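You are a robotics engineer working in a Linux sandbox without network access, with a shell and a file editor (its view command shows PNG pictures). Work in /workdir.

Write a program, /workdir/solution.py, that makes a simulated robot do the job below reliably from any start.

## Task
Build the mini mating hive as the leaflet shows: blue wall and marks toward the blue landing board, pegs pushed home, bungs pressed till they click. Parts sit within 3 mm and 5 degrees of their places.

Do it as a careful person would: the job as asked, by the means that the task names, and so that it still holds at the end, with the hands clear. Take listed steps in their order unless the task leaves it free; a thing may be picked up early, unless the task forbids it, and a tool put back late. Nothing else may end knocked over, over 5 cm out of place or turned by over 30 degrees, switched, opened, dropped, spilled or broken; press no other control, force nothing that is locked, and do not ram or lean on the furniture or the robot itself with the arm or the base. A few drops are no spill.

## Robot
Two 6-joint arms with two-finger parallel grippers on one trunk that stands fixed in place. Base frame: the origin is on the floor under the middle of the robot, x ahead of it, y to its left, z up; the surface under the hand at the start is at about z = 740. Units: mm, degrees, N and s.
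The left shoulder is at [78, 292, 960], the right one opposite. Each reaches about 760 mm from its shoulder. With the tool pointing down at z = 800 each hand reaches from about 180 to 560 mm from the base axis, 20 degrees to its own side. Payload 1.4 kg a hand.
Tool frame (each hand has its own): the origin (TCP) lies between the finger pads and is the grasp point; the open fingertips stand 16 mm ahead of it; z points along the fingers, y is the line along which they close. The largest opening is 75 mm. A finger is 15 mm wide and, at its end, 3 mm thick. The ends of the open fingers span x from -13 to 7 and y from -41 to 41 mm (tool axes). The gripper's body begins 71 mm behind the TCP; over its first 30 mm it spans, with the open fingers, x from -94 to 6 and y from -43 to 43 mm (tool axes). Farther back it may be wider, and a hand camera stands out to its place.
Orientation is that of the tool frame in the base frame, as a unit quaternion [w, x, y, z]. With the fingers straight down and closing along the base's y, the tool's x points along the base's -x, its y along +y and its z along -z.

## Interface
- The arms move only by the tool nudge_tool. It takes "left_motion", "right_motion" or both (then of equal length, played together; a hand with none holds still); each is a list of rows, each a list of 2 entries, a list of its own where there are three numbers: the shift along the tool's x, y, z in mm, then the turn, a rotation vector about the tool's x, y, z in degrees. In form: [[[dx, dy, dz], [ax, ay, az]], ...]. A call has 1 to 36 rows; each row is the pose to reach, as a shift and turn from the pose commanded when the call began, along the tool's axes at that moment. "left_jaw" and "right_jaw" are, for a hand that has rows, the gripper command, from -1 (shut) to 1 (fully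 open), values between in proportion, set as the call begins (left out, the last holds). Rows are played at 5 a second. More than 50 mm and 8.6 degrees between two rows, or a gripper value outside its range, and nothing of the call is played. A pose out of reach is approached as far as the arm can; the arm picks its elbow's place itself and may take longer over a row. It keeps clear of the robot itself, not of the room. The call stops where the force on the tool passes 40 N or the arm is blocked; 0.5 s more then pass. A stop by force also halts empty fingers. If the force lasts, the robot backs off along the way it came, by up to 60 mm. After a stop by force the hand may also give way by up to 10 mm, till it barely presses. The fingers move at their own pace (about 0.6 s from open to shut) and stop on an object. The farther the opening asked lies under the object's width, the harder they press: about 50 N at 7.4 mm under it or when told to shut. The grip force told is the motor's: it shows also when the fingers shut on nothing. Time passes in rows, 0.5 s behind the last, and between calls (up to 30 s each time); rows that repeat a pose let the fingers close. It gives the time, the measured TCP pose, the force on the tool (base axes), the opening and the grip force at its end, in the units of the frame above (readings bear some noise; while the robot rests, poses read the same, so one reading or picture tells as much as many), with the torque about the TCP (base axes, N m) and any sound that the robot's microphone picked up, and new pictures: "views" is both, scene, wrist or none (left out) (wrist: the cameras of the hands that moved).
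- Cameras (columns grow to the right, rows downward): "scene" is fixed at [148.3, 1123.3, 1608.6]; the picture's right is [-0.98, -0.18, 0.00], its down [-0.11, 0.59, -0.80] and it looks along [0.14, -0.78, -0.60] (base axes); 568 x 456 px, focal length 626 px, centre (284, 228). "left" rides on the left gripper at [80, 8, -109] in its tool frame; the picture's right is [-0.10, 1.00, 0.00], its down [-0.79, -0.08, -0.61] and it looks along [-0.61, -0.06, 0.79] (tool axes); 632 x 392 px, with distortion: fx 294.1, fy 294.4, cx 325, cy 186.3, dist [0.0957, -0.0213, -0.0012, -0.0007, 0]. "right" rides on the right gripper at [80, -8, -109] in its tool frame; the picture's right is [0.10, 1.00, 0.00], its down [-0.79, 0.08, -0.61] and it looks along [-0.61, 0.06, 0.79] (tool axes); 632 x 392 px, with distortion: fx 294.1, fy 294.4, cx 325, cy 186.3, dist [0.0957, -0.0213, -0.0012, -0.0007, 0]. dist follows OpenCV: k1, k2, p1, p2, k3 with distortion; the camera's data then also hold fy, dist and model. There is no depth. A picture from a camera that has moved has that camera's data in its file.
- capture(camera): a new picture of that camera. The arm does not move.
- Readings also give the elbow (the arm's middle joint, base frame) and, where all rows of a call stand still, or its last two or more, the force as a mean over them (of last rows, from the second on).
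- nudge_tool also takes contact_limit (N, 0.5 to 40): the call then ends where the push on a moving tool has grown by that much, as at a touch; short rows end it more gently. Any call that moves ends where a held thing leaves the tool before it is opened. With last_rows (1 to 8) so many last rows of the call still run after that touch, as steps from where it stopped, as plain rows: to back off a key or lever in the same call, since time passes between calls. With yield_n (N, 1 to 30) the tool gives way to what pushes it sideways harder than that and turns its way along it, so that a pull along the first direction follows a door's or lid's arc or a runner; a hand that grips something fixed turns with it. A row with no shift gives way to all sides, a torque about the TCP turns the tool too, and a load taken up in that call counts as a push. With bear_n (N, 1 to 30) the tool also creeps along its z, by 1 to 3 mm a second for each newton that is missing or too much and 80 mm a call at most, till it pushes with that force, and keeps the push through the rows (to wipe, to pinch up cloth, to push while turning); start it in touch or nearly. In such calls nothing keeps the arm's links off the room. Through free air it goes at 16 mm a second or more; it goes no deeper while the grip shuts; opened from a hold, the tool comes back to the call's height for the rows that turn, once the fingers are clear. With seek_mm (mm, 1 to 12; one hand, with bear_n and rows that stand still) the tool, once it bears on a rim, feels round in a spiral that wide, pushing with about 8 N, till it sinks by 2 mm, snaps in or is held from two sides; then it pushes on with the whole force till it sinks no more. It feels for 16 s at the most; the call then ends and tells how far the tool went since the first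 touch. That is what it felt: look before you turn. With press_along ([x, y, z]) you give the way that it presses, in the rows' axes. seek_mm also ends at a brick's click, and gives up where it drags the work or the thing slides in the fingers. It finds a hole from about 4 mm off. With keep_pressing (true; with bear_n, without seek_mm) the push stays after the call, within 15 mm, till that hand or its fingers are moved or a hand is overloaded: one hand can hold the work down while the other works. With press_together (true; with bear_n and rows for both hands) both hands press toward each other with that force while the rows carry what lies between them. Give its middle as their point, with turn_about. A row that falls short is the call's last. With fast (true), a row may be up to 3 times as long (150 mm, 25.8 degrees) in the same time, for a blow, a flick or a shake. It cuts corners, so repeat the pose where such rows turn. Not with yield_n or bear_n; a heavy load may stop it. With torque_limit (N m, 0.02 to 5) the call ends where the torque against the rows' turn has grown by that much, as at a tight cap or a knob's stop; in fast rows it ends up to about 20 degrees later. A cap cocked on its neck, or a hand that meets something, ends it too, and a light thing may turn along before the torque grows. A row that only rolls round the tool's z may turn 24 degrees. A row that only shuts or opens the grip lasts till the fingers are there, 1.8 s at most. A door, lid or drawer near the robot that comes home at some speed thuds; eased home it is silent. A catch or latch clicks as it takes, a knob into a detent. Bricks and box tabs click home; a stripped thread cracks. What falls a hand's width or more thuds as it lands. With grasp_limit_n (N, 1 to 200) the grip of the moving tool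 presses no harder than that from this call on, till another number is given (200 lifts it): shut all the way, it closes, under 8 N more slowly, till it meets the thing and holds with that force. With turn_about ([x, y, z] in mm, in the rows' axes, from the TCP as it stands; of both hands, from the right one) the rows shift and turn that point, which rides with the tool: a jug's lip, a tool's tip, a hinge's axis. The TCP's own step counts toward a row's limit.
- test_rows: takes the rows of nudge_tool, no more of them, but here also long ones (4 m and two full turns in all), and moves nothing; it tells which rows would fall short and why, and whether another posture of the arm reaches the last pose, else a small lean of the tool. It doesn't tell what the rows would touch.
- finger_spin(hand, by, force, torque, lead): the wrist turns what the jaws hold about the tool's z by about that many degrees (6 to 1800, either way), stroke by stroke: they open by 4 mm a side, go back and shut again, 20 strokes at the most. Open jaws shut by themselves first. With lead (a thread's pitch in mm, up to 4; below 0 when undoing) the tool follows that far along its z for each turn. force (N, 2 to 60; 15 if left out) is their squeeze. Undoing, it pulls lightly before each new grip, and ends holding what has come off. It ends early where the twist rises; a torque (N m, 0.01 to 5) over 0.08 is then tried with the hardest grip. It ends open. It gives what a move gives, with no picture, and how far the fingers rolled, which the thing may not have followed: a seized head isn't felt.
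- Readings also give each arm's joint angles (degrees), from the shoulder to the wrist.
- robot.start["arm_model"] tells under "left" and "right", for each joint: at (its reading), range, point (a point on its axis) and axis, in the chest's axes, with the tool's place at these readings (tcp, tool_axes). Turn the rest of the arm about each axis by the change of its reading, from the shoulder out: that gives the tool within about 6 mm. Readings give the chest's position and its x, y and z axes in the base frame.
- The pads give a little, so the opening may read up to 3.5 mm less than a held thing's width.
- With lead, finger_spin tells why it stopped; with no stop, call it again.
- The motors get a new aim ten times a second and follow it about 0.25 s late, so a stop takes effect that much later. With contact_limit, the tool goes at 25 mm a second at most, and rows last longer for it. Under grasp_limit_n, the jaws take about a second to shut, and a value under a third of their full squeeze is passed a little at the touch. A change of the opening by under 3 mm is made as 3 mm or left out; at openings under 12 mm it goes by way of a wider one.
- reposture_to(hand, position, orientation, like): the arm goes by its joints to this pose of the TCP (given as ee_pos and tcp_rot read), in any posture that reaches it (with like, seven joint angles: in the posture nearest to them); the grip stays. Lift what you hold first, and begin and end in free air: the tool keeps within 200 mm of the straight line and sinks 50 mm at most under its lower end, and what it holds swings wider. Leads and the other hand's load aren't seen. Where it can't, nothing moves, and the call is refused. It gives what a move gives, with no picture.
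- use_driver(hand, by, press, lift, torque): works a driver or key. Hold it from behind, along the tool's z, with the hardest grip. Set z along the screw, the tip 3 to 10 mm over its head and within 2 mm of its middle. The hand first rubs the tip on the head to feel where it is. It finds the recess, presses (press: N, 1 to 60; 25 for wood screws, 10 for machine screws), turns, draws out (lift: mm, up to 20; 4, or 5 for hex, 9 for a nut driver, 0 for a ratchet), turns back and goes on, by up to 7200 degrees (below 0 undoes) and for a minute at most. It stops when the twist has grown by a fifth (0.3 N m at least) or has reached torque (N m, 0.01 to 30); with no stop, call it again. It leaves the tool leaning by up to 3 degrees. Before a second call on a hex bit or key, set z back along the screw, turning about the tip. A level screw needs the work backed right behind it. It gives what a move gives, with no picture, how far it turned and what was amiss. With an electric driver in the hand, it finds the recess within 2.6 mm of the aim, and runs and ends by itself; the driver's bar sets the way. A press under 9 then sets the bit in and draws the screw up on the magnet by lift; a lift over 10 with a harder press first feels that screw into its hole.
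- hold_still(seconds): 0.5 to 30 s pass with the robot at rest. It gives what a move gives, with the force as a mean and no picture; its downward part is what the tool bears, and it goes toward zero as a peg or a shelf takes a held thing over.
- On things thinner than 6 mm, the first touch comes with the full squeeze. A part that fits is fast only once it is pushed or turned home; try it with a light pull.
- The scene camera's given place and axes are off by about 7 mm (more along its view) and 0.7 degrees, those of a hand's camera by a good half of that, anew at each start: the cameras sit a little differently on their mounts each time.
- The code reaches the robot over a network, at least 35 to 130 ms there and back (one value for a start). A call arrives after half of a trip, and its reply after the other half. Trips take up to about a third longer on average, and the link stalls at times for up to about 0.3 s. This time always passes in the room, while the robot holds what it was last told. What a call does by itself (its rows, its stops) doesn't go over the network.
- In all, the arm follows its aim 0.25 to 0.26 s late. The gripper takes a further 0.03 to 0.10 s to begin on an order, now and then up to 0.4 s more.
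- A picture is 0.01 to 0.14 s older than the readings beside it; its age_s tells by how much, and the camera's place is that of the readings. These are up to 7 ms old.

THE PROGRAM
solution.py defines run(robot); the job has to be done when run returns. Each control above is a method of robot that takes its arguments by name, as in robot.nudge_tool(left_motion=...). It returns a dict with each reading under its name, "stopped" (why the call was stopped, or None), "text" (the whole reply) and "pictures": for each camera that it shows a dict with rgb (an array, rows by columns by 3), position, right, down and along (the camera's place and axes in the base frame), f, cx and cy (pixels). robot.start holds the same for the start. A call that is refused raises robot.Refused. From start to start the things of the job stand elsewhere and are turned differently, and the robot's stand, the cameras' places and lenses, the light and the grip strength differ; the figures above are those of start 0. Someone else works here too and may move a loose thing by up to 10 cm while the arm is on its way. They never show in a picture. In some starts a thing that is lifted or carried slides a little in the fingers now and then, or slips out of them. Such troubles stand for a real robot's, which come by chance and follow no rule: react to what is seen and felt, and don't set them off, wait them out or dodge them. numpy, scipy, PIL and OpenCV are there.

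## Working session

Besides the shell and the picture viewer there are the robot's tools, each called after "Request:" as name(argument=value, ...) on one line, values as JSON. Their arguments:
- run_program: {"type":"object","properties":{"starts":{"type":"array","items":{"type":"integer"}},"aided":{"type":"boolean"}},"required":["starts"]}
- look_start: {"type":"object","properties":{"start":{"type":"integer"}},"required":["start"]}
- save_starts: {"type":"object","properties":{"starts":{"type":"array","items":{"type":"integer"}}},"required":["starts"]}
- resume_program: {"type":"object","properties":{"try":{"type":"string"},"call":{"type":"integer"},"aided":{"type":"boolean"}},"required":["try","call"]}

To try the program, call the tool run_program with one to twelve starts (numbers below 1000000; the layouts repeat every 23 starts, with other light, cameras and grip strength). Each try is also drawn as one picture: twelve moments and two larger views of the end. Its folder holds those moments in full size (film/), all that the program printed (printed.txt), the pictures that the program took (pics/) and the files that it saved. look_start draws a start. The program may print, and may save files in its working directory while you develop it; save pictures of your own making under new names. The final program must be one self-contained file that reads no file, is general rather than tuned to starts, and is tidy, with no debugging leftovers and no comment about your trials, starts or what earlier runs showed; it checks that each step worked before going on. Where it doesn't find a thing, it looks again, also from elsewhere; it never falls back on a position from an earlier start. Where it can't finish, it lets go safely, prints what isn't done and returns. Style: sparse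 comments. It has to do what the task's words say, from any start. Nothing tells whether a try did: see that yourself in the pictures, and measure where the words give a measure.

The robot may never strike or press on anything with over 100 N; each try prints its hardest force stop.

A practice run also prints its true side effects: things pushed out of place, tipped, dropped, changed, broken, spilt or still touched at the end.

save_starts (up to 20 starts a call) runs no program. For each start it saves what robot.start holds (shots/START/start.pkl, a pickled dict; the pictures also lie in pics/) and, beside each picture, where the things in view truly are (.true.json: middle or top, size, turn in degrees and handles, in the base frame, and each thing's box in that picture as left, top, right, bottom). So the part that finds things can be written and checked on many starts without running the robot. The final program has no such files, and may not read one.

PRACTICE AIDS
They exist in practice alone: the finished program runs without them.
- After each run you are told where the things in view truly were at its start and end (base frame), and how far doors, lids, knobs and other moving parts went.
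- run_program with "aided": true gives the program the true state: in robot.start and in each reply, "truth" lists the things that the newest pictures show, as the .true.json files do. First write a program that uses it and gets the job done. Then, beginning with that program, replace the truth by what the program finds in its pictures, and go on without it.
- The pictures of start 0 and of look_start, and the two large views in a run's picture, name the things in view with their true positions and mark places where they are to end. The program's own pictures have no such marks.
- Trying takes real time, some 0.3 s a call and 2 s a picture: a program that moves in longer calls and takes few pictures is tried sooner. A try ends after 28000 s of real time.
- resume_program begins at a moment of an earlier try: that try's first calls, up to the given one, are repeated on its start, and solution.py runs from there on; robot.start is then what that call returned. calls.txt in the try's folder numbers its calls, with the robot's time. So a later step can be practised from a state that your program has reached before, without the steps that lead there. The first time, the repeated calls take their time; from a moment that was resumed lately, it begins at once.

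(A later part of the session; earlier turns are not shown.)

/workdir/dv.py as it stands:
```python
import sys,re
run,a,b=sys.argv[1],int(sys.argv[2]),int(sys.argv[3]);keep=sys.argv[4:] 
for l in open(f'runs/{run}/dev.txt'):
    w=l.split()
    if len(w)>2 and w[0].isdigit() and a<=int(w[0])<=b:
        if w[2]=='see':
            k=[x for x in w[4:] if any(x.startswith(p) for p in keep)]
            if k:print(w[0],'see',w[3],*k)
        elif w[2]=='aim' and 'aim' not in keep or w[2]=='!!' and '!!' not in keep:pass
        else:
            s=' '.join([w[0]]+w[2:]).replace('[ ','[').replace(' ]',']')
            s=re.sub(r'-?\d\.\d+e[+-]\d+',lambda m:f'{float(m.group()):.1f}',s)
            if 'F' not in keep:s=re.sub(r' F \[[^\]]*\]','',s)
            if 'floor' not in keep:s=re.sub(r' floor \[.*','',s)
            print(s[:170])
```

View /workdir/v/a.png

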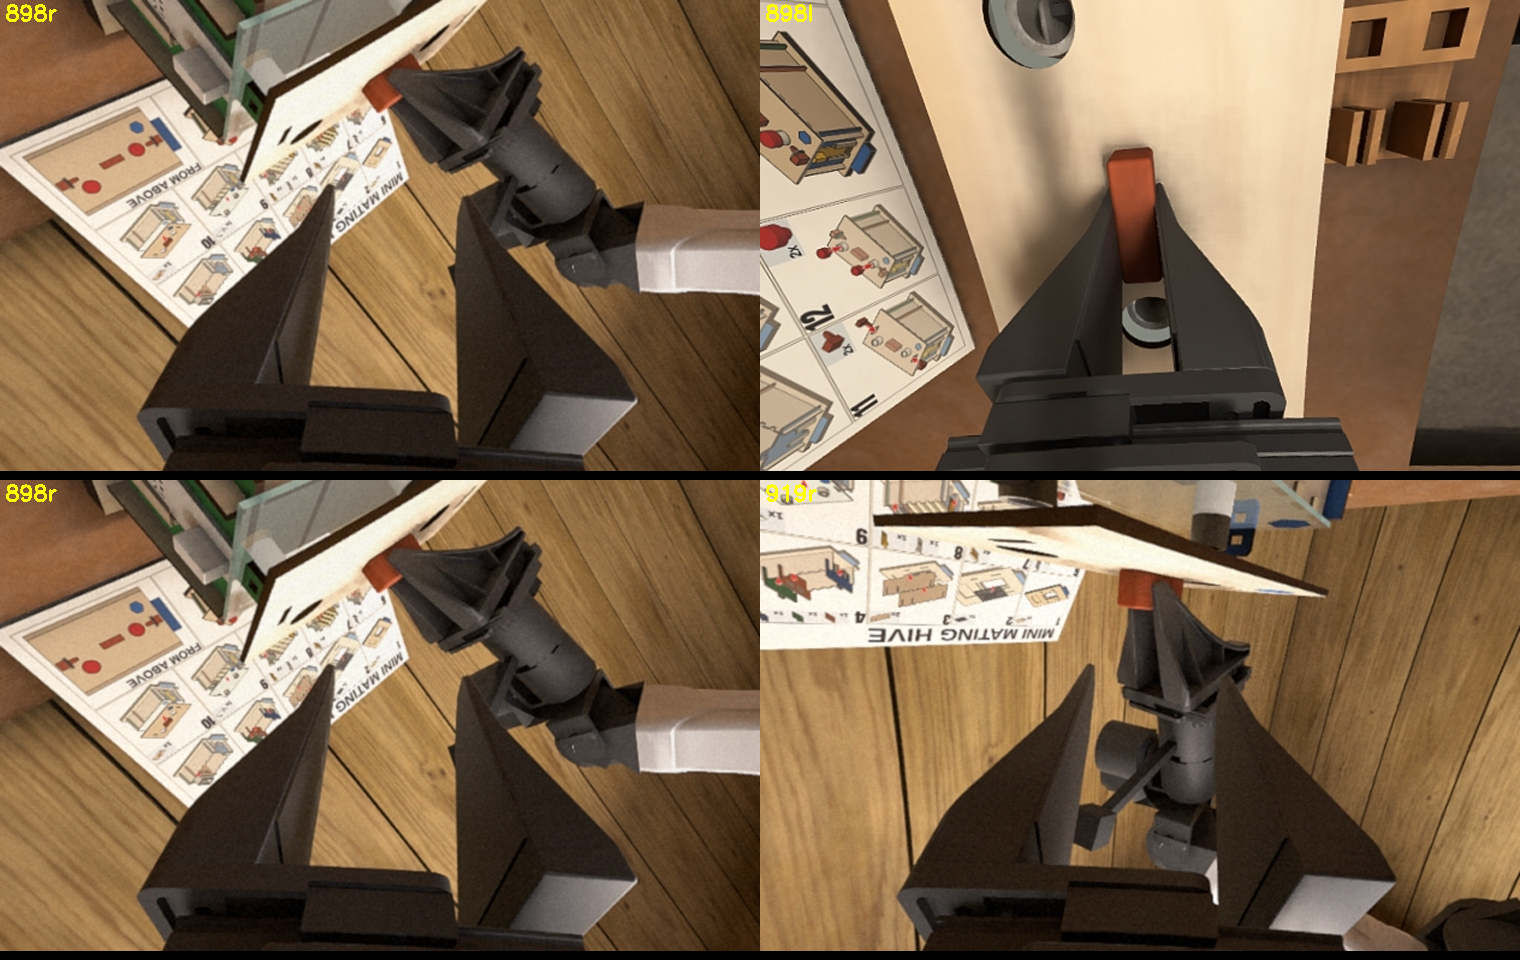

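```bash
cd /workdir && grep -h -A14 "ENTER lid .* ok\|PECK lid .* ok" runs/02[56]_*/dev.txt | grep "lowered\|pressed\|DONE lid\|stuck" | awk '{ $2=""; print }' | cut -c1-75 | sed 's/ F .*//' | awk '{printf "%s | ", $0} /DONE|stuck/ {print ""}' | cut -c1-330 | grep pressed
```

```text
652  lowered 1.8 [0.5 0.8 0.9] [ 0.4 -0.2 -0. ] | 653  lowered 1.7 [0.6 1.1 0.7] [ 0.5 -0.2 -0. ] | 654  pressed 4 1.2 [0.4 1.2 0.3] [ 0.5 -0.1 -0.1] | 658  DONE lid | 
587  lowered 8.1 [3.6 0.6 5.7] [ 0.1 -1.1 -0. ] | 588  lowered 5.0 [3.9 0.6 2.3] [ 0.1 -1.2 -0.1] | 589  pressed 4 2.2 [ 3.9 0. -0.5] [-0.2 -1.1 -0.2] | 590  pressed 8 1.4 [ 3.7 -0. -1.2] [-0.2 -1.1 -0.1] | 594  DONE lid | 
566  lowered 3.0 [0.7 0. 2.1] [ 0.3 -0.2 -0.5] | 567  lowered 1.8 [ 0.7 -0. 0.9] [ 0.3 -0.2 -0.5] | 568  pressed 4 1.3 [0.2 0.1 0.6] [ 0.3 -0.1 -0.4] | 572  DONE lid | 
546  lowered 3.5 [ 1.4 -0.2 2.6] [ 0.1 -0.3 -0.5] | 547  lowered 2.7 [ 2.7 -0.6 1. ] [ 0.1 -0.8 -0.6] | 548  pressed 4 2.9 [ 3. -0.6 1. ] [ 0.1 -0.8 -0.6] | 549  pressed 8 1.2 [ 2.3 -0.7 -0.2] [-0. -0.6 -0.6] | 553  DONE lid | 
911  lowered 14.7 [ 1.9 -0.6 12.2] [ 0.3 -1. 0.1] | 912  lowered 13.2 [ 2.5 -0.5 10.7] [ 0.4 -0.9 -0.1] | 913  pressed 4 12.4 [ 4.1 -0.3 9. ] [ 0.3 -1.4 -0.2] | 914  pressed 8 5.7 [ 3.8 -1.3 2.6] [-0.3 -1.2 -0.2] | 914  TROUBLE Trouble('the lid is stuck') | 
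939  lowered 12.5 [ 0.8 -0.9 11.1] [ 0.5 -0.4 0. ] | 940  lowered 12.0 [ 3.4 -0.3 8.9] [ 0.4 -1.2 -0.1] | 941  pressed 4 12.2 [ 4. -0.6 8.6] [ 0.4 -1.4 -0.2] | 942  pressed 8 5.0 [ 2.3 -0.5 2.3] [-0.1 -1.2 -0.1] | 942  TROUBLE Trouble('the lid is stuck') | 
```

```bash
cd /workdir && python3 dv.py 026_start38 88 135 F 2>&1 | cut -c1-260 | head -40; grep -h "stopped" runs/026_start38/dev.txt | cut -c1-700; echo; python3 dv.py 026_start42 199 232 | head -30; python3 dv.py 026_start45 440 470 | head -20;  python3 dv.py 026_start24 222 256 | head -40
```

```text
90 deviation [0.8 0.1] [0.3 0.2 -0.7 0.0 -0.1 -179.9] 0.0
90 DONE screen
90 CHECKPOINT 1 cpu 83 rss 284
90 pick long wall left pass 22.2 lean -20,0 w 5.0 [-34. 0. 109. 0. 180. 0.]
95 at grasp [0.4 3.4 -2. -0.6 -0.1 -0.] 28.1444126106388
96 at grasp [0.9 -0.1 2.1 -0.1 0.1 -0.] 28.1444126106388
97 at grasp [-1.8 2.9 -3.8 -0.4 -0. 0.2] 28.1444126106388
100 at grasp [-1.9 2.1 -2. -0.5 -0.1 0.2] 28.1444126106388
101 at grasp [0.6 -0.3 1.7 -0.1 -0.1 -0.1] 28.1444126106388
102 at grasp [0.2 0.4 0.5 -0.1 -0.1 -0.] 28.1444126106388
103 width 10.3 5.0 12.2
104 TROUBLE Trouble('the left arm stopped in row 8 (left hand): the held thing left the tool; the commanded pose is now the measured one')
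105 DROPPED long wall
105 find long wall
115 search long wall 0.87 True [605. 450. 750.] [-2. 1. -76.]
115 moved by [30.6 22.]
115 pick long wall left pass 22.8 lean -20,0 w 5.0 [-51. 0. 109. 0. 180. 0.]
120 at grasp [0.2 -3.9 2.1 0.7 -0.1 -0.1] 28.1444126106388
121 at grasp [0.5 1.7 -1.8 -0.2 0. -0.] 28.1444126106388
122 at grasp [0.9 1.6 -2.1 -0.3 0.2 -0.] 28.1444126106388
123 width 11.0 5.0 6.5
125 width 4.4
126 in hand [-50.0 -0.5 111.9 0.1 -179.6 -0.3]
126 move long wall left pass 9.6
133 at grasp [0.4 -0.3 0.7 -0. 0.1 -0.] 27.0
134 width 4.3 5.0 54.0
 104   234    !! stopped in row 8 (left hand): the held thing left the tool; the commanded pose is now the measured one ['stopped in row 8 (left hand): the held thing left the tool; the commanded pose is now the measured one']
 104   234  TROUBLE Trouble('the left arm stopped in row 8 (left hand): the held thing left the tool; the commanded pose is now the measured one')

200 deviation [0.6 0.1] [0.4 -0.1 0.3 -0. 0. 0.1] 0.0
200 DONE blue wall
200 CHECKPOINT 4 cpu 94 rss 288
200 pick green wall left pass 9.5 lean 0,0 w 5.0 [49. 0. 99. -0. -135. -0.]
205 at grasp [-0. 1.2 -0.2 -0.2 0.2 0.] 18.0
206 width 4.2 5.0 52.3
208 in hand [-33.9 -0.2 103.8 0.1 135.0 0.1]
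208 move green wall left pass 6.9
209 TROUBLE NoWay('no free way for the left arm')
212 search green wall 0.83 True [430. 529. 817.] [0. -0. -100.]
212 slipped by [0.2 0.2]
212 move green wall left pass 6.9
212 TROUBLE NoWay('no free way for the left arm')
214 move green wall left pass 25.8
221 at grasp [0.7 2. -1.1 -0.2 0.1 0.] 27.0
222 at grasp [-0.8 2.2 -2.1 -0.5 0. -0.1] 27.0
223 at grasp [-1.1 0.9 -0.8 -0.2 -0. 0.1] 27.0
224 width 4.2 5.0 51.7
227 move green wall right pass 7.5
441 deviation [0.6 0.1] [0.5 -0.2 0.2 0.1 0.1 0.] 0.0
441 DONE frame
441 CHECKPOINT 12 cpu 127 rss 294
441 pick yellow slide right pass 23.5 lean 0,0 w 13.8 [0. -22. 97. -110. 110. 30.]
446 at grasp [0.6 1.1 -0.2 -0. 0.1 0.1] 23.3
447 width 13.0 13.8 56.5
449 in hand [27.3 -0.9 95. 111.1 -110.8 -29.6]
449 move yellow slide right pass 20.5
450 TROUBLE NoWay('no free way for the right arm')
457 search yellow slide 0.76 True [191. 62. 885.] [34. 5. 15.]
457 slipped by [0.8 0.4]
457 move yellow slide right pass 20.2
464 at grasp [0.3 -0.1 1.1 -0.2 -0.1 -0.1] 25.0
465 width 2.1 3.0 56.7
468 move yellow slide left pass 10.0
227 in hand [12.9 0.3 84.4 -178. 0.8 24.8]
227 line 55.3 [-0.3 0.2 54.9] [0.3 -0. 0.1]
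231 ENTER partition 50 try 0 ok 44.3 [-0.2 -0.2 44.1] [0.2 0.1 0.]
232 lowered 10.7 [-0.2 0.4 10.4] [0.2 0. 0.]
233 lowered 10.7 [-0.1 0.7 10.4] [0.2 0. 0.]
234 pressed 4 10.8 [-0.3 0.8 10.4] [0.3 0.1 0.]
235 pressed 8 10.6 [-0.4 0.6 10.3] [0.2 0.1 0.]
235 TROUBLE Trouble('the partition is stuck')
242 search partition 0.83 True [435. 74. 861.] [-0. -1. 175.]
242 slipped by [9.3 0.4]
242 move partition left seat 0.0
243 q left [30. 31. 67. 67. 92. 27.]
245 in hand [16.1 0.2 94.2 -178.2 0.2 25.1]
247 in hand [16. 0.2 94.3 -178.2 0.2 25.]
247 line 107.2 [1.8 2.6 106.6] [0.5 -0.2 -0.]
248 ENTER partition 100 try 0 ok 93.5 [0.6 0.8 93.4] [0.1 -0.1 -0.1]
250 in hand [15.8 0.1 94.0 -178.2 0.2 24.9]
250 line 55.5 [0.2 1.4 55.1] [0.3 -0. 0.]
251 ENTER partition 50 try 0 ok 44.5 [0.3 1.2 44.2] [0.3 -0. 0.]
252 lowered 0.9 [0.2 0.5 0.6] [0.2 -0.1 0.1]
256 deviation [0.5 0.2] [-0.2 -0.6 0.1 0.2 0.1 179.9] 0.0
256 DONE partition
256 CHECKPOINT 6 cpu 110 rss 290
256 pick cup right seat 7.6 lean 0,0 w 2.6000000000000014 [-40. 5. 102. 101. 101. -42.]
```

```bash
cd /workdir && cat src/a_geom.py src/b_shape.py src/d_view.py
```

```text
"""Builds the mini mating hive with two arms and their hand cameras."""
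import collections
import contextlib
import functools
import itertools

import cv2
import numpy as np
from scipy.sparse.csgraph import dijkstra
from scipy.spatial import ConvexHull
from scipy.spatial.distance import cdist
from scipy.spatial.transform import Rotation

cv2.setNumThreads(1)

# ---------------------------------------------------------------- geometry (mm, degrees)

RAD = np.pi / 180
TABLE_Z = 740.
NEWTON_PER_MM3 = 6e-6
UP = np.array([0., 0., 1.])
norm = np.linalg.norm


def unit(v):
    return np.asarray(v, float) / (norm(v) + 1e-12)


def skew(v):
    return np.array([[0, -v[2], v[1]], [v[2], 0, -v[0]], [-v[1], v[0], 0]])


def rot(v):
    return cv2.Rodrigues(np.array(v, float) * RAD)[0]


def rotvec(R):
    return Rotation.from_matrix(R).as_rotvec(degrees=True)


def rx(a):
    return rot([a, 0, 0])


def ry(a):
    return rot([0, a, 0])


def rz(a):
    return rot([0, 0, a])


def pose(p=(0, 0, 0), R=None):
    T = np.eye(4)
    T[:3, 3] = p
    if R is not None:
        T[:3, :3] = R
    return T


def inv(T):
    out = np.zeros_like(T)
    out[..., :3, :3] = np.swapaxes(T[..., :3, :3], -1, -2)
    out[..., :3, 3] = -(out[..., :3, :3] @ T[..., :3, 3:])[..., 0]
    out[..., 3, 3] = 1
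    return out


def apply(T, points):
    return np.asarray(points) @ T[:3, :3].T + T[:3, 3]


def twist(x):
    return pose(x[:3], rot(x[3:]))


def untwist(T):
    return np.r_[T[:3, 3], rotvec(T[:3, :3])]


def adjoint(T):
    A = np.zeros((6, 6))
    A[:3, :3] = A[3:, 3:] = T[:3, :3]
    A[:3, 3:] = skew(T[:3, 3]) @ T[:3, :3] * RAD
    return A


def gap(A, B):
    d = untwist(inv(A) @ B)
    return norm(d[:3]), norm(d[3:])


def blend(A, B, share):
    return A @ twist(untwist(inv(A) @ B) * share)


def heading(v):
    return np.arctan2(v[1], v[0]) / RAD


def quaternion_matrix(q):
    return Rotation.from_quat([q[1], q[2], q[3], q[0]]).as_matrix()


# ---------------------------------------------------------------- kinematics (side: left 1, right -1)

DOWN = np.diag([-1., 1., -1.])
Q_MIN = np.array([-148., -88, 29.4, -88, 2, -118])
Q_MAX = np.array([173., 118, 175, 88, 178, 118])
UPPER_ARM, FOREARM, FOREARM_ANGLE = 264., np.hypot(245, 60), heading([245, 60])
JOINT_AXES = [2, 1, 1, 1, 0, 2]
TOOL = pose([-44, 0, -166.3], DOWN)


def joint_signs(side):
    return np.array([-side, 1, 1, 1, side, side])


def links(side, q):
    """Frames of the six links and the tool, for one posture or an array of them."""
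    angles = (np.asarray(q, float) - [0, 0, 90, 90, 90, 0]) * joint_signs(side) * RAD
    shifts = [(60, 300 * side, 960), (20, 0, 0), (0, 0, UPPER_ARM), (245, 0, 60), (0, 0, -74), (0, 0, 0)]
    frames, T = [], np.eye(4)
    for j, (axis, shift) in enumerate(zip(JOINT_AXES, shifts)):
        step = np.empty(angles.shape[:-1] + (4, 4))
        step[...] = pose(shift)
        a, b = (axis + 1) % 3, (axis + 2) % 3
        step[..., a, a] = step[..., b, b] = np.cos(angles[..., j])
        step[..., b, a] = np.sin(angles[..., j])
        step[..., a, b] = -step[..., b, a]
        T = T @ step
        frames.append(T)
    return frames + [T @ TOOL]


def forward(side, q):
    return links(side, q)[-1]


def inverse(side, T):
    """Joint angles for one tool pose or an array of them; NaN where the arm is too short."""
    R = T[..., :3, :3]
    wrist = T[..., :3, 3] - 166.3 * R[..., 2] - 44 * R[..., 0] - [60, 300 * side, 960]
    turn = np.arctan2(wrist[..., 1], wrist[..., 0])
    c, s = np.cos(turn)[..., None], np.sin(turn)[..., None]
    M = R @ DOWN
    ahead, across = c * M[..., 0, :] + s * M[..., 1, :], c * M[..., 1, :] - s * M[..., 0, :]
    roll = -np.arcsin(np.clip(across[..., 2], -1, 1))
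    pitch = np.arctan2(ahead[..., 2], M[..., 2, 2])
    spin = np.arctan2(across[..., 0], across[..., 1])
    x = np.hypot(wrist[..., 0], wrist[..., 1]) - 20 + 74 * np.sin(pitch)
    z = wrist[..., 2] + 74 * np.cos(pitch)
    with np.errstate(invalid="ignore"):
        bend = np.arccos((x * x + z * z - UPPER_ARM ** 2 - FOREARM ** 2) / (2 * UPPER_ARM * FOREARM))
    shoulder = (np.arctan2(x, z) - np.arctan2(FOREARM * np.sin(bend), UPPER_ARM + FOREARM * np.cos(bend))) / RAD
    elbow = bend / RAD + FOREARM_ANGLE
    return np.stack([-side * turn / RAD, shoulder, elbow, pitch / RAD + 180 - shoulder - elbow,
                     90 + side * roll / RAD, side * spin / RAD], -1)


def joint_twists(side, q):
    """World twist for one degree of each joint, as columns."""
    frames = np.array(links(side, q)[:6])
    axes = frames[range(6), :3, JOINT_AXES] * joint_signs(side)[:, None]
    return np.vstack([np.cross(frames[:, :3, 3], axes).T * RAD, axes.T])


def camera_mount(side):
    right, along = unit([-.0972 * side, .9953, 0]), np.array([-.6096, -.0595 * side, .7905])
    along = unit(along - right * (right @ along))
    return pose([80.1, 8.1 * side, -108.7], np.c_[right, np.cross(along, right), along])


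# ---------------------------------------------------------------- shapes

AXIS_ORDER = {"z": [0, 1, 2], "y": [0, 2, 1], "x": [2, 0, 1]}
HALF_TURN = (0, 180)


def rect(x0, x1, y0, y1):
    return [(x0, y0), (x1, y0), (x1, y1), (x0, y1)]


def ring(x, y, radius, n=20, start=0):
    return [(x + radius * np.cos(a), y + radius * np.sin(a)) for a in (start + np.arange(n) * 360 / n) * RAD]


def mirrored(half):
    return half + [(-a, b) for a, b in half[::-1]]


def extent(x0, x1, y0, y1, z0, z1):
    return np.array([x0 + x1, y0 + y1, z0 + z1, abs(x1 - x0), abs(y1 - y0), abs(z1 - z0)]) / 2


class Shape:
    """Coloured faces for the cameras, a few blocks for collision tests and places to pinch."""

    def __init__(self, outline_only=False):
        self.vertices, self.faces, self.edges, self.blocks, self.grips = [], [], [], [], []
        self.outline_only = outline_only

    def add_loop(self, points, height, axis):
        first = len(self.vertices)
        self.vertices += [np.array([a, b, height], float)[AXIS_ORDER[axis]] for a, b in points]
        return list(range(first, len(self.vertices)))

    def add_face(self, loops, normal, colour, lift=0.):
        self.faces.append((loops, normal, colour, lift))
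        return len(self.faces) - 1

    def prism(self, axis, h0, h1, outline, cap, side=None, holes=(), top=None):
        order, lower, upper = AXIS_ORDER[axis], [], []
        bottom_face, top_face = self.add_face(lower, -UP[order], cap), self.add_face(upper, UP[order], cap)
        for k, points in enumerate([outline, *holes]):
            a, b = self.add_loop(points, h0, axis), self.add_loop(top if top and not k else points, h1, axis)
            lower.append(a)
            upper.append(b)
            P, V, walls = np.array(points, float), self.vertices, []
            outward = np.sign(np.sum(P[:, 0] * np.roll(P[:, 1], -1) - P[:, 1] * np.roll(P[:, 0], -1))) * (-1 if k else 1)
            for i in range(len(P)):
                j = (i + 1) % len(P)
                normal = unit(skew(V[a[j]] - V[a[i]]) @ (V[b[i]] - V[a[i]]))
                normal *= outward * np.sign(normal @ np.array([P[j, 1] - P[i, 1], P[i, 0] - P[j, 0], 0])[order])
                walls.append(self.add_face([[a[i], a[j], b[j], b[i]]], normal, side or cap))
                self.edges += [(a[i], a[j], bottom_face, walls[i]), (b[i], b[j], top_face, walls[i])]
            self.edges += [(a[i], b[i], walls[i - 1], walls[i]) for i in range(len(P))]
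        return self

    def block(self, x0, x1, y0, y1, z0, z1):
        self.blocks.append(extent(x0, x1, y0, y1, z0, z1))
        return self

    def grip(self, axes, *bounds):
        """The last block, or one with these bounds, can be pinched along these axes."""
        self.grips += [("xyz".index(axis), extent(*bounds) if bounds else self.blocks[-1], False) for axis in axes]
        return self

    def round_grip(self, axes):
        """The last block stands for an upright cylinder, which can be pinched across its middle."""
        for axis in map("xy".index, axes):
            self.grips.append((axis, np.where(np.arange(6) == 4 - axis, 5, self.blocks[-1]), True))
        return self

    def box(self, x0, x1, y0, y1, z0, z1, cap, side=None):
        return self.prism("z", z0, z1, rect(x0, x1, y0, y1), cap, side).block(x0, x1, y0, y1, z0, z1)

    def mark(self, axis, height, sign, points, colour):
        loop = self.add_loop(points, height, axis)
        face = self.add_face([loop], sign * UP[AXIS_ORDER[axis]], colour, .2)
        self.edges += [(loop[i - 1], loop[i], face, face) for i in range(len(loop))]
        return self

    def done(self, turns=(0,)):
        """The shape looks the same after these turns about its z."""
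        self.turns = np.array([pose(R=rz(a)) for a in turns])
        self.vertices, self.edges, self.blocks = np.array(self.vertices), np.array(self.edges), np.array(self.blocks)
        self.normals, self.colours, self.lifts = (np.array([f[k] for f in self.faces], float) for k in (1, 2, 3))
        self.anchors = self.vertices[[f[0][0][0] for f in self.faces]]
        self.corners = np.concatenate([f[0][0] for f in self.faces])
        self.first_corners = np.cumsum([0] + [len(f[0][0]) for f in self.faces[:-1]])
        a, b = self.edges[:, 2], self.edges[:, 3]
        self.rounded = ((self.normals[a] * self.normals[b]).sum(1) > .9) & (a != b)
        self.centre = (self.vertices.min(0) + self.vertices.max(0)) / 2
        self.radius = float(norm(self.vertices - self.centre, axis=1).max())
        weights = 8 * self.blocks[:, 3:].prod(1) * NEWTON_PER_MM3
        self.weight, self.weight_centre = weights.sum(), np.average(self.blocks[:, :3], 0, weights)
        return self

    def rests(self):
        """Poses in which it lies on the table, each with the angle at which it would tip, steadiest first."""
        hull, found = ConvexHull(self.vertices), []
        for down, offset in zip(hull.equations[:, :3], hull.equations[:, 3]):
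            if all(T[2, :3] @ down > -.995 for T, _ in found):
                R = Rotation.align_vectors([-UP], [down])[0].as_matrix()
                foot = (self.vertices[self.vertices @ down + offset > -.3] - self.weight_centre) @ R.T
                margin = cv2.pointPolygonTest(cv2.convexHull(foot[:, :2].astype(np.float32)), (0, 0), True)
                found.append((pose((TABLE_Z - offset) * UP - R @ self.weight_centre * [1, 1, 0], R), heading([-foot[0, 2], margin])))
        return sorted([rest for rest in found if rest[1] > 5], key=lambda rest: -rest[1])


def nearest_turn(shape, home, T):
    """Of the poses that look like home, the one closest to T."""
    homes = home @ shape.turns
    return homes[np.trace(inv(homes) @ T, axis1=1, axis2=2).argmax()]


def difference(shape, home, T, way=UP, allowance=0.):
    """How far the middle of a shape is shifted from home, less an allowance along a way, and how far it is turned."""
    home = nearest_turn(shape, home, T)
    shift, turn = apply(T, shape.centre) - apply(home, shape.centre), rotvec((inv(home) @ T)[:3, :3])
    return norm(shift - way * np.clip(shift @ way, 0, allowance)), norm(turn[:2] if len(shape.turns) > 2 else turn)


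TABLE, DARK = (128, 82, 55), (45, 43, 44)
# z, back x, inner y, outer y
FINGER = [(16, -5.8, 0, 3.1), (-8.3, -24, 0, 6.8), (-37.2, -50.9, 2, 18.6), (-48.8, -80, 2.5, 23.5), (-62.4, -88, 2.5, 23.6)]


def gripper_shape(side, opening):
    shape, half = Shape(outline_only=True), opening / 2
    for sign in (1, -1):
        cuts = [rect(6.5, back, sign * (half + inner), sign * (half + outer)) for _, back, inner, outer in FINGER]
        for k in range(len(FINGER) - 1):
            shape.prism("z", FINGER[k + 1][0], FINGER[k][0], cuts[k + 1], DARK, top=cuts[k])
    shape.box(-6.5, 6.5, side * (half - 35.1), side * (half + 23.6), -69.7, -62.9, DARK)
    shape.box(-60, 6.5, side * (half + 2.5), side * (half + 23.6), -69.7, -62.4, DARK)
    return shape.box(-85, -3, -38.6, 38.6, -100, -68.5, DARK).done()


# ---------------------------------------------------------------- pictures

NEAR = 25.


def features(rgb):
    total = rgb.sum(-1, keepdims=True)
    return np.concatenate([2.2 * np.sqrt(total / 765 + .01), -3 * np.diff(rgb, axis=-1) / (total + 45)], -1).astype(np.float32)


def sample(image, uv):
    uv = np.asarray(uv, np.float32)
    return cv2.remap(image, uv[..., 0], uv[..., 1], cv2.INTER_LINEAR, borderMode=cv2.BORDER_REPLICATE)


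class Edges:
    """Points along the visible edges of a shape, with the colours expected on their two sides."""

    def __init__(self, **columns):
        self.__dict__.update(columns)

    def only(self, keep):
        return Edges(**{name: column[keep] for name, column in self.__dict__.items()})

    def __len__(self):
        return len(self.points)


class View:
    """An undistorted picture. Shapes are given to it as (shape, pose in the camera's frame)."""

    def __init__(self, picture, arm=None, postures=()):
        self.arm, self.postures = arm, postures
        self.h, self.w = picture["rgb"].shape[:2]
        self.f, self.c = picture["f"], np.array([picture["cx"], picture["cy"]])
        lens = np.array([[self.f, 0, self.c[0]], [0, picture.get("fy", self.f), self.c[1]], [0, 0, 1]])
        ideal = np.array([[self.f, 0, self.c[0]], [0, self.f, self.c[1]], [0, 0, 1]])
        distortion = np.array(picture.get("dist", np.zeros(5)), float)
        mx, my = cv2.initUndistortRectifyMap(lens, distortion, None, ideal, (self.w, self.h), cv2.CV_32FC1)
        self.rgb = cv2.remap(picture["rgb"], mx, my, cv2.INTER_CUBIC, borderMode=cv2.BORDER_REPLICATE)
        self.valid = (mx > 1) & (mx < self.w - 2) & (my > 1) & (my < self.h - 2)
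        self.behind_hand = np.arange(self.h)[:, None] > self.c[1] + .42 * self.f
        U, _, V = np.linalg.svd(np.c_[picture["right"], picture["down"], picture["along"]])
        self.camera = pose(picture["position"], U @ V)

    @property
    @functools.lru_cache(1)
    def light(self):
        return cv2.GaussianBlur(cv2.LUT(self.rgb, (255 * np.linspace(0, 1, 256) ** 2.2).astype(np.float32)), (0, 0), .6)

    def pixels(self, P):
        return P[..., :2] / np.maximum(P[..., 2:], 1) * self.f + self.c

    def rays(self, uv):
        uv = np.asarray(uv, float)
        return np.concatenate([(uv - self.c) / self.f, np.ones(uv.shape[:-1] + (1,))], -1)

    def may_show(self, shape, T):
        x, y, z = apply(T, shape.centre)
        return abs(x) < 1.1 * z + 1.5 * shape.radius and abs(y) < .7 * z + 1.25 * shape.radius

    def clipped(self, loop):
        kept = []
        for a, b in zip(loop, np.roll(loop, -1, 0)):
            kept += [a] * bool(a[2] > NEAR)
            if (a[2] > NEAR) != (b[2] > NEAR):
                kept.append(a + (b - a) * (NEAR - a[2]) / (b[2] - a[2]))
        return np.round(self.pixels(np.reshape(kept, (-1, 3))) * 16).astype(np.int32)

    def render(self, items):
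        """Inverse depth and face number of each pixel."""
        depth, face = np.zeros((self.h, self.w), np.float32), np.full((self.h, self.w), -1, np.int32)
        xs = ((np.arange(self.w) - self.c[0]) / self.f).astype(np.float32)
        ys = ((np.arange(self.h) - self.c[1]) / self.f).astype(np.float32)[:, None]
        first = 0
        for shape, T in items:
            P, N = apply(T, shape.vertices), shape.normals @ T[:3, :3].T
            offset = (N * apply(T, shape.anchors)).sum(1) + shape.lifts
            fixed = np.round(np.clip(self.pixels(P), -20000, 20000) * 16).astype(np.int32)
            low = np.maximum(np.minimum.reduceat(fixed[shape.corners], shape.first_corners) // 16, 0)
            high = np.minimum(np.maximum.reduceat(fixed[shape.corners], shape.first_corners) // 16 + 2, (self.w, self.h))
            nearest, farthest = (f.reduceat(P[shape.corners, 2], shape.first_corners) for f in (np.minimum, np.maximum))
            low[nearest < NEAR], high[nearest < NEAR] = 0, (self.w, self.h)
            for k in np.flatnonzero((offset < -.3) & (high > low).all(1) & (farthest > NEAR)).tolist():
                (x0, y0), (x1, y1) = low[k].tolist(), high[k].tolist()
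                loops = [fixed[loop] if nearest[k] >= NEAR else self.clipped(P[loop]) for loop in shape.faces[k][0]]
                mask = cv2.fillPoly(np.zeros((y1 - y0, x1 - x0), np.uint8), [p for p in loops if len(p)], 1, shift=4, offset=(-16 * x0, -16 * y0))
                a, b, c = (N[k] / offset[k]).tolist()
                plane = np.minimum(a * xs[x0:x1] + (b * ys[y0:y1] + c), 1 / (max(float(nearest[k]), NEAR) - .5))
                mask = mask.view(bool) & (plane > depth[y0:y1, x0:x1])
                np.copyto(depth[y0:y1, x0:x1], plane, where=mask)
                np.copyto(face[y0:y1, x0:x1], first + k, where=mask)
            first += len(shape.faces)
        return depth, face

    def edges(self, items, wanted, up, spacing=4.):
        _, face = self.render(items)
        normals = np.vstack([s.normals @ T[:3, :3].T for s, T in items] + [up])
        offsets = (normals * np.vstack([apply(T, s.anchors) for s, T in items] + [-1e6 * up])).sum(1)
        colours = np.vstack([s.colours for s, _ in items] + [TABLE])
        looks = features(colours * (.74 + .26 * normals @ up)[:, None])
        first, found = np.cumsum([0] + [len(s.faces) for s, _ in items]), []
        for k in wanted:
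            shape, T = items[k]
            P, E = apply(T, shape.vertices), shape.edges
            front = offsets[first[k]:first[k + 1]] < 0
            shown = np.where(shape.rounded, front[E[:, 2]] ^ front[E[:, 3]], front[E[:, 2]] | front[E[:, 3]])
            index = np.flatnonzero(shown & (P[E[:, :2], 2] > 12).all(1))
            along = self.pixels(P[E[index, 1]]) - self.pixels(P[E[index, 0]])
            length = norm(along, axis=1) + 1e-9
            count = np.where(length > 1.5, np.clip(np.round(length / spacing), 1, 200), 0).astype(int)
            j = np.repeat(np.arange(len(index)), count)
            share = (np.arange(len(j)) - np.repeat(np.cumsum(count) - count, count) + .5) / count[j]
            points = shape.vertices[E[index[j], 0]] * (1 - share[:, None]) + shape.vertices[E[index[j], 1]] * share[:, None]
            e = Edges(points=points, uv=self.pixels(apply(T, points)), index=index[j], share=share,
                      normal=(along / length[:, None])[j, ::-1] * [1, -1])
            e = e.only(((e.uv > 4) & (e.uv < (self.w - 5, self.h - 5))).all(1))
            Q, clear, own, beside = apply(T, e.points), np.ones(len(e), bool), np.zeros(len(e), bool), []
            for step in (-1.7, 1.7):
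                x, y = np.round(e.uv + step * e.normal).astype(int).T
                i = face[y, x]
                adjacent = (i[:, None] == first[k] + E[e.index, 2:]).any(1)
                height = (normals[i] * Q).sum(1) - offsets[i]
                own |= adjacent | ((abs(height) < 1.5) & (i >= first[k]) & (i < first[k + 1]))
                clear &= self.valid[y, x] & (adjacent | (height > -.6))
                beside.append(i)
            a, b = beside
            alike, step = (colours[a] == colours[b]).all(1), looks[b] - looks[a]
            size = norm(step, axis=1)
            e.step = step / (size[:, None] + 1e-6) * np.where(alike, abs((normals[a] - normals[b]) @ up) > .6, size > .25)[:, None]
            e.inside = np.stack([(i >= first[k]) & (i < first[k + 1]) for i in beside], 1)
            flat = ((normals[a] * normals[b]).sum(1) > .9) | shape.outline_only
            found.append(e.only(clear & own & ~(alike & flat)))
        return found

    def scan(self, e, reach):
        """Across each edge point: offsets, how well the colour step there fits, and where steps peak."""
        offsets = np.arange(-reach - 1.5, reach + 1.6, .5)
        line = e.uv[:, None] + offsets[None, :, None] * e.normal[:, None]
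        light = sum(sample(self.light, line + s * (e.normal[:, None, ::-1] * [1, -1])) for s in (-1.2, 0, 1.2)) / 3
        slope = norm(light[:, 4:] - light[:, :-4], axis=2)
        look = features(255 * (light / 255) ** (1 / 2.2))
        step = (look[:, 4:] - look[:, :-4])[:, 1:-1]
        fit = np.where(e.step.any(1)[:, None], np.maximum((step * e.step[:, None]).sum(2), 0), .6 * norm(step, axis=2))
        a, b, c = slope[:, :-2], slope[:, 1:-1], slope[:, 2:]
        peak = (b >= a) & (b > c) & (fit > .05)
        return offsets[3:-3] + .25 * np.clip((a - c) / np.minimum(a - 2 * b + c, -1e-6), -1, 1), peak * fit / (fit + .25)

    def jacobian(self, e, T):
        """Pixel motion across the edges for a twist of the shape in its own frame."""
        Q = apply(T, e.points)
        G = np.c_[e.normal, -(e.normal * Q[:, :2]).sum(1) / Q[:, 2]] * (self.f / Q[:, 2:]) @ T[:3, :3]
        return np.c_[G, np.cross(e.points, G) * RAD]


def nearest_steps(scan, expected, spread):
    places, strength = scan
    score = strength * np.exp(-.5 * ((places - expected[:, None]) / np.reshape(spread, (-1, 1))) ** 2)
    rows, best = np.arange(len(places)), score.argmax(1)
    return places[rows, best], np.where(score[rows, best] > .01, strength[rows, best], 0)
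```

```bash
cd /workdir && cat src/e_world.py; cat mk.sh src/z_log.py
```

```text
# ---------------------------------------------------------------- what is known: a Kalman filter over arms and parts

LYING, LOOSE, SLIP = np.array([1, 1, 0, 0, 0, .6]), np.array([1, 1, 1, 2, 2, 2]), np.array([1, .05, 1, .1, 1.5, .1])
DOUBTFUL, LIKELY, FAINT = .62, .45, .27


class Body:
    """A part. Its pose is kept relative to a parent: the room (None), a hand or another part."""

    def __init__(self, world, name, shape, loose=True):
        self.world, self.name, self.shape, self.loose, self.slot = world, name, shape, loose, world.allot(6)
        self.parent, self.local, self.known, self.least = None, np.eye(4), False, LIKELY
        world.bodies.append(self)

    @property
    def T(self):
        return self.local if self.parent is None else self.parent.T @ self.local

    def jacobian(self):
        J = np.zeros((6, len(self.world.P))) if self.parent is None else self.parent.jacobian()
        J[:, self.slot] += adjoint(self.T)
        return J

    def loosen(self, spread, frame=None):
        """Adds uncertainty along the axes of a frame; by default the room's, at the body's origin."""
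        A = adjoint(inv(self.T) @ (pose(self.T[:3, 3]) if frame is None else frame))
        self.world.P[self.slot, self.slot] += A @ np.diag(np.square(spread)) @ A.T

    def shake(self, amount):
        """Allows for its having been moved: in the fingers, over the table or anyhow."""
        if isinstance(self.parent, ArmModel):
            self.loosen(SLIP * amount, self.parent.T)
        else:
            self.loosen((LOOSE if self.loose else LYING) * amount)

    def attach(self, parent):
        T, J, P = self.T, self.jacobian(), self.world.P
        F = np.eye(len(P))
        F[self.slot] = adjoint(inv(T)) @ (J if parent is None else J - parent.jacobian())
        self.world.P = F @ P @ F.T
        self.parent, self.local = parent, T if parent is None else inv(parent.T) @ T

    def reset(self, T, spread, parent=None, frame=None):
        self.parent, self.local = parent, T if parent is None else inv(parent.T) @ T
        self.world.P[self.slot] = self.world.P[:, self.slot] = 0
        self.known, self.least = True, LIKELY
        self.loosen(spread, frame)


class ArmModel:
    """Where a hand and its camera truly are, given the motor readings."""
    OFFSET, BASE, PLAY, MOUNT, DRIFT = (slice(k, k + 6) for k in range(0, 30, 6))
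    DRIFT_SPREAD = np.array([.07, .06, .06, .1, .1, .12])
    PLAY_SCALE = np.array([.2, 3, 3, .4, .6, .8])

    def __init__(self, world, name):
        self.world, self.name, self.side = world, name, 1 if name == "left" else -1
        self.slot, self.origin = world.allot(30), pose([60, 300 * self.side, 960])
        self.errors = np.r_[np.zeros(6), 0, 0, -2, 0, -.6, 0, -.19, -.19, -.07, -.09, -.15, -.13, np.zeros(12)]
        spread = np.r_[.8, .9, 1.2, 3.5, 2, 2.5, 5, 5, 4, .5, .5, .2, [.05] * 6, 2.5, 2.5, 4.5, .3, .3, .3, self.DRIFT_SPREAD]
        usual, mix = np.array([15., 20, 85, 75, 90, 15]), np.eye(30)
        mix[6:9, :6] = -(adjoint(pose(-forward(self.side, usual)[:3, 3])) @ joint_twists(self.side, usual))[:3]
        world.P[self.slot, self.slot] = mix @ np.diag(spread ** 2) @ mix.T
        self.q, self.command, self.play, self.opening, self.cached = None, None, np.zeros(6), 75., None

    def read(self, reply):
        q = np.delete(reply[self.name + "_joint angles"], 2)
        T = pose(reply[self.name + "_ee_pos"], quaternion_matrix(reply[self.name + "_tcp_rot"]))
        J = adjoint(inv(T)) @ joint_twists(self.side, q)
        weight = 1 / np.square([.12, .12, .12, .06, .06, .06])
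        q = q + np.linalg.solve(J.T * weight @ J + np.eye(6) / .04 ** 2, J.T @ (weight * untwist(inv(forward(self.side, q)) @ T)))
        if self.command is None:
            self.command = self.q = q
        least, most = (np.tanh((self.command - q + stray) / self.PLAY_SCALE) for stray in (-.2, .2))
        self.assume(q, np.clip((self.link - q) / self.errors[self.PLAY], least, most), reply[self.name + "_gripper_width"])

    @property
    def link(self):
        """The readings less the play in the gears."""
        return self.q + self.errors[self.PLAY] * self.play

    def assume(self, q, play, opening):
        moved = np.maximum(abs(q + self.errors[self.PLAY] * play - self.link) - .04, 0)
        kept = np.exp(-moved / 30 - .05 * min(moved.max(), 2))
        drift = np.arange(len(self.world.P))[self.slot][self.DRIFT]
        self.errors[self.DRIFT] *= kept
        self.world.P[drift] *= kept[:, None]
        self.world.P[:, drift] *= kept
        self.world.P[drift, drift] += (1 - kept ** 2) * self.DRIFT_SPREAD ** 2
        self.q, self.play, self.opening, self.cached = q, play, opening, None

    def true_angles(self, q, play):
        e, pitch, roll = self.errors, (q[..., 1:4].sum(-1) - 180) * RAD, (q[..., 4] - 90) * RAD
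        q = q + e[self.OFFSET] + e[self.PLAY] * play + e[self.DRIFT]
        q[..., 3] -= np.sin(pitch) * (.35 + .25 * np.cos(roll))
        q[..., 4] -= np.sin(roll) * np.cos(pitch) * .28
        return q

    def base(self):
        return self.origin @ twist(self.errors[self.BASE]) @ inv(self.origin)

    def tool_at(self, q, play=0):
        return self.base() @ forward(self.side, self.true_angles(q, play))

    def angles_for(self, T, play=0):
        """Motor angles that truly bring the tool to T."""
        goal = inverse(self.side, inv(self.base()) @ T)
        q = goal - self.errors[self.OFFSET]
        return q + goal - self.true_angles(q, play)

    @property
    def T(self):
        if self.cached is None:
            self.cached = self.tool_at(self.q, self.play)
        return self.cached

    def mount(self):
        return camera_mount(self.side) @ twist(self.errors[self.MOUNT])

    def camera(self):
        return self.T @ self.mount()

    def jacobian(self, of_camera=False):
        J, own = np.zeros((6, len(self.world.P))), np.zeros((6, 30))
        own[:, self.OFFSET] = own[:, self.DRIFT] = adjoint(self.base()) @ joint_twists(self.side, self.true_angles(self.q, self.play))
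        own[:, self.PLAY] = own[:, self.OFFSET] * self.play
        own[:, self.BASE] = adjoint(self.origin)
        if of_camera:
            own[:, self.MOUNT] = adjoint(self.camera())
        J[:, self.slot] = own
        return J

    @property
    def shape(self):
        return gripper_shape(self.side, self.opening)


class World:
    SLACK = np.square([.1, .1, .1, .05, .05, .05])

    def __init__(self):
        self.P, self.bodies, self.arms = np.zeros((0, 0)), [], []

    def allot(self, size):
        self.P = np.pad(self.P, (0, size))
        return slice(len(self.P) - size, len(self.P))

    def state(self):
        return [a.errors.copy() for a in self.arms], [b.local for b in self.bodies]

    def set_state(self, state, change):
        for arm, errors in zip(self.arms, state[0]):
            arm.errors, arm.cached = errors + change[arm.slot], None
        for body, local in zip(self.bodies, state[1]):
            body.local = local @ twist(change[body.slot])

    def snapshot(self):
        return self.state(), self.P.copy(), [(b.parent, b.known, b.least) for b in self.bodies]

    def restore(self, snapshot):
        self.P = snapshot[1].copy()
        self.set_state(snapshot[0], np.zeros(len(self.P)))
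        for body, standing in zip(self.bodies, snapshot[2]):
            body.parent, body.known, body.least = standing

    def constrain(self, A, values, spread):
        """Takes in that A @ (change of state) should be these values."""
        PA = self.P @ A.T
        gain = PA @ np.linalg.inv(A @ PA + np.diag(np.square(spread)))
        self.set_state(self.state(), gain @ values)
        self.P = self.P - gain @ PA.T

    def recall(self, view=None):
        """Puts the arms as they were in a view, or as they are now."""
        for k, arm in enumerate(self.arms):
            arm.assume(*(view.postures[k] if view else arm.posture))

    def in_view(self, arm, view):
        eye = inv(arm.camera())
        return [t for t in self.arms + [b for b in self.bodies if b.known] if view.may_show(t.shape, eye @ t.T)]

    def observe(self, arm, view, wanted, least=None):
        """Fits the filter to the edges in a picture. Returns (share of edges found, their number) for each thing."""
        things, start = self.in_view(arm, view), self.state()
        shapes = [thing.shape for thing in things]
        result, used = {}, [t for t in things if t in wanted]
        while used:
            scores, change, shrink = self.fit_edges(arm, view, things, shapes, used, start)
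            result.update(scores)
            wrong = [t for t in used if scores[t][0] < (least or t.least) and scores[t][1] >= 8]
            if not wrong:
                self.P = self.P - shrink
                self.P = (self.P + self.P.T) / 2
                break
            used = [t for t in used if t not in wrong]
            self.set_state(start, 0 * change)
        return result

    def fit_edges(self, arm, view, things, shapes, used, start):
        n, change, slack = 6 * len(used), np.zeros(len(self.P)), np.zeros(6 * len(used))
        belief, limit = None, 30.
        while True:
            eye, J = inv(arm.camera()), arm.jacobian(of_camera=True)
            A = np.vstack([adjoint(inv(t.T)) @ (t.jacobian() - J) for t in used])
            prior = A @ self.P @ A.T + np.diag(np.tile(self.SLACK, len(used)))
            belief = prior if belief is None else belief
            items = [(shape, eye @ t.T) for shape, t in zip(shapes, things)]
            order, matches, widest = [things.index(t) for t in used], [], 0
            for k, e in enumerate(view.edges(items, order, eye[:3, 2], 6. if limit > 8 else 4.)):
                part = slice(6 * k, 6 * k + 6)
                if len(e) >= 8:
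                    j = view.jacobian(e, items[order[k]][1])
                    spread = np.clip(1.5 * np.sqrt(((j @ belief[part, part]) * j).sum(1)), 1.2, limit / 2)
                    widest = max(widest, np.median(spread))
                    matches.append((used[k], part, j, spread, view.scan(e, np.ceil(2 * np.percentile(spread, 80)))))
            here = A @ change
            y, scores = here + slack, {t: (0., 0) for t in used}
            for narrowing in (1., .7, .5, .35):
                H, b = np.zeros((n, n)), np.zeros(n)
                for thing, part, j, spread, scan in matches:
                    expected = j @ (y - here)[part]
                    place, strength = nearest_steps(scan, expected, np.maximum(spread * narrowing, 1))
                    scale = np.maximum(spread * narrowing * .6, .45)
                    weight = strength / (scale ** 2 + (place - expected) ** 2) / 4
                    H[part, part], b[part] = j.T * weight @ j, j.T @ (weight * (place + j @ here[part]))
                    scores[thing] = (np.mean((abs(place - expected) < .9) & (strength > 0)), len(j))
                solver = np.linalg.inv(np.eye(n) + H @ prior)
                y = prior @ solver @ b
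            change = self.P @ A.T @ solver @ b
            slack = y - A @ change
            self.set_state(start, change)
            if widest < 1.6 and np.abs(y - here).max() < 1.5 or limit < 2.5:
                return scores, change, self.P @ A.T @ solver @ H @ A @ self.P
            belief, limit = 9 * prior @ solver + .1 * belief, min(limit, 2 * widest + 2) * .6

    def find_fingers(self, arm, view):
        """Corrects the camera's place on the hand from the outline of the fingers."""
        T, grid = inv(arm.mount()), np.arange(-13.5, 14, 1.5)
        e = view.edges([(arm.shape, T)], [0], -T[:3, 2], 6.)[0]
        dark = cv2.GaussianBlur(((view.rgb.max(2) < 80) & (np.ptp(view.rgb, axis=2) < 20)).astype(np.float32), (0, 0), 2)
        shifts = np.array(list(itertools.product(grid, repeat=3)))
        uv, outward = view.pixels(apply(T, e.points) + shifts[:, None]), 3 * e.normal * np.where(e.inside[:, :1], 1, -1)
        best = shifts[(sample(dark, uv - outward) - sample(dark, uv + outward)).mean(1).argmax()]
        A = np.eye(len(self.P))[arm.slot][arm.MOUNT][:3]
        self.constrain(A, -best, [1.2, 1.2, 1.5])
        self.observe(arm, view, [arm], LIKELY)

#!/bin/bash
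cd /workdir; cat src/a_geom.py src/b_shape.py src/c_parts.py src/d_view.py src/e_world.py src/f_find.py src/g_space.py src/h_hand.py $(ls src/[i-m]_*.py 2>/dev/null) src/z_log.py src/$1.py > solution.py; python3 -m py_compile solution.py

import pickle, time, os, traceback
DEV = dict(n=0, t=0., file=None, cpu=time.process_time())


def say(*a):
    if DEV["file"] is None:
        DEV["file"] = open(DEV.get("path", "dev.txt"), "w")
    print(f"{DEV['n']:4d} {DEV['t']:5.0f}", *a, file=DEV["file"], flush=True)


def short(b):
    return "".join(w[:3] for w in b.name.split()[:1]) + (b.name[-4] if "rack" in b.name else "") + str(b.world.bodies.index(b) - 6 if b.name in ("long wall", "frame", "peg", "bung") else "")


class Logged:
    def __init__(self, robot, first=0):
        self.robot, self.file, self.start = robot, open("log.pk", "wb"), robot.start
        DEV["n"] = first
        self.note("start", {}, robot.start)

    def note(self, name, kw, o):
        o = dict(o)
        o["pictures"] = {k: {a: b for a, b in p.items() if a != "rgb"} for k, p in o.get("pictures", {}).items()}
        o.update(n=DEV["n"], call=name, kw=kw)
        DEV["t"] = o.get("t", DEV["t"])
        text = o.get("text", "")
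        extra = [l for l in text.split("\n") if l and not l.startswith(("t: ", "stops so far", "left_", "right_", "chest ", "left joints", "right joints"))]
        if o.get("stopped") or extra and name != "start":
            say("   !!", o.get("stopped"), str(extra)[:300])
        pickle.dump(o, self.file)
        self.file.flush()

    def __getattr__(self, name):
        f = getattr(self.robot, name)
        if name == "Refused":
            return f

        def call(*a, **kw):
            if DEV["t"] > globals().get("CAP", 1e9): raise Cap
            o = f(*a, **kw)
            DEV["n"] += 1
            self.note(name, kw, o)
            return o
        return call


def state_of(B):
    things = B.hands + B.world.bodies
    ix = lambda x: None if x is None else things.index(x)
    return dict(P=B.world.P, n=DEV["n"], outline=B.outline, certainty={ix(k): v for k, v in B.certainty.items()}, unfilled=len(B.unfilled),
                seated={ix(k): v for k, v in B.seated.items()}, samples=[B.samples.get(h) for h in B.hands],
                bodies=[(ix(b.parent), b.local, b.known) for b in B.world.bodies],
                hands=[{**{k: v for k, v in h.__dict__.items() if k not in ("world", "robot", "load", "reply", "cached")}, "load": ix(h.load)} for h in B.hands])


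def checkpoint(B):
    pickle.dump({**state_of(B), "samples": [v and v.__dict__ for v in state_of(B)["samples"]]}, open(f"cp{DEV['n']}.pk", "wb"))
    say("CHECKPOINT", len(SEATS) - len(B.unfilled), "cpu", round(time.process_time() - DEV["cpu"]), "rss", __import__("resource").getrusage(0).ru_maxrss // 1024)


def load_state(B, s):
    things = B.hands + B.world.bodies
    at = lambda k: None if k is None else things[k]
    B.world.P, B.outline = s["P"], s["outline"]
    B.room.shape = room_shape(B.outline)
    B.certainty = {at(k): v for k, v in s["certainty"].items()}
    B.unfilled, B.seated = list(SEATS[len(SEATS) - s["unfilled"]:]), {at(k): v for k, v in s["seated"].items()}
    for b, (p, T, known) in zip(B.world.bodies, s["bodies"]):
        b.parent, b.local, b.known = at(p), T, known
    for h, d, v in zip(B.hands, s["hands"], s["samples"]):
        h.__dict__.update({**d, "load": at(d["load"]), "cached": None})
        B.samples[h] = View.__new__(View)
        B.samples[h].__dict__.update(v)
    DEV["n"] = s["n"]
    B.racked = {p: (p.parent, p.local) for p in B.parts if p.parent in B.bases[1:]}


def resume(B):
    import glob
    q = np.r_[B.hands[0].q, B.hands[1].q]
    best = min(((abs(np.r_[s["hands"][0]["q"], s["hands"][1]["q"]] - q).max(), -int(f.split("/")[-2][:3]), f) for f in glob.glob("/workdir/runs/0[12][0-9]*/cp*.pk") + glob.glob("/workdir/runs/0[3-9]*/cp*.pk") + glob.glob("/workdir/runs/1*/cp*.pk")
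                if int(f.split("/")[-2][:3]) >= 19 for s in [pickle.load(open(f, "rb"))]))
    load_state(B, pickle.load(open(best[2], "rb")))
    say("resumed", best)
```

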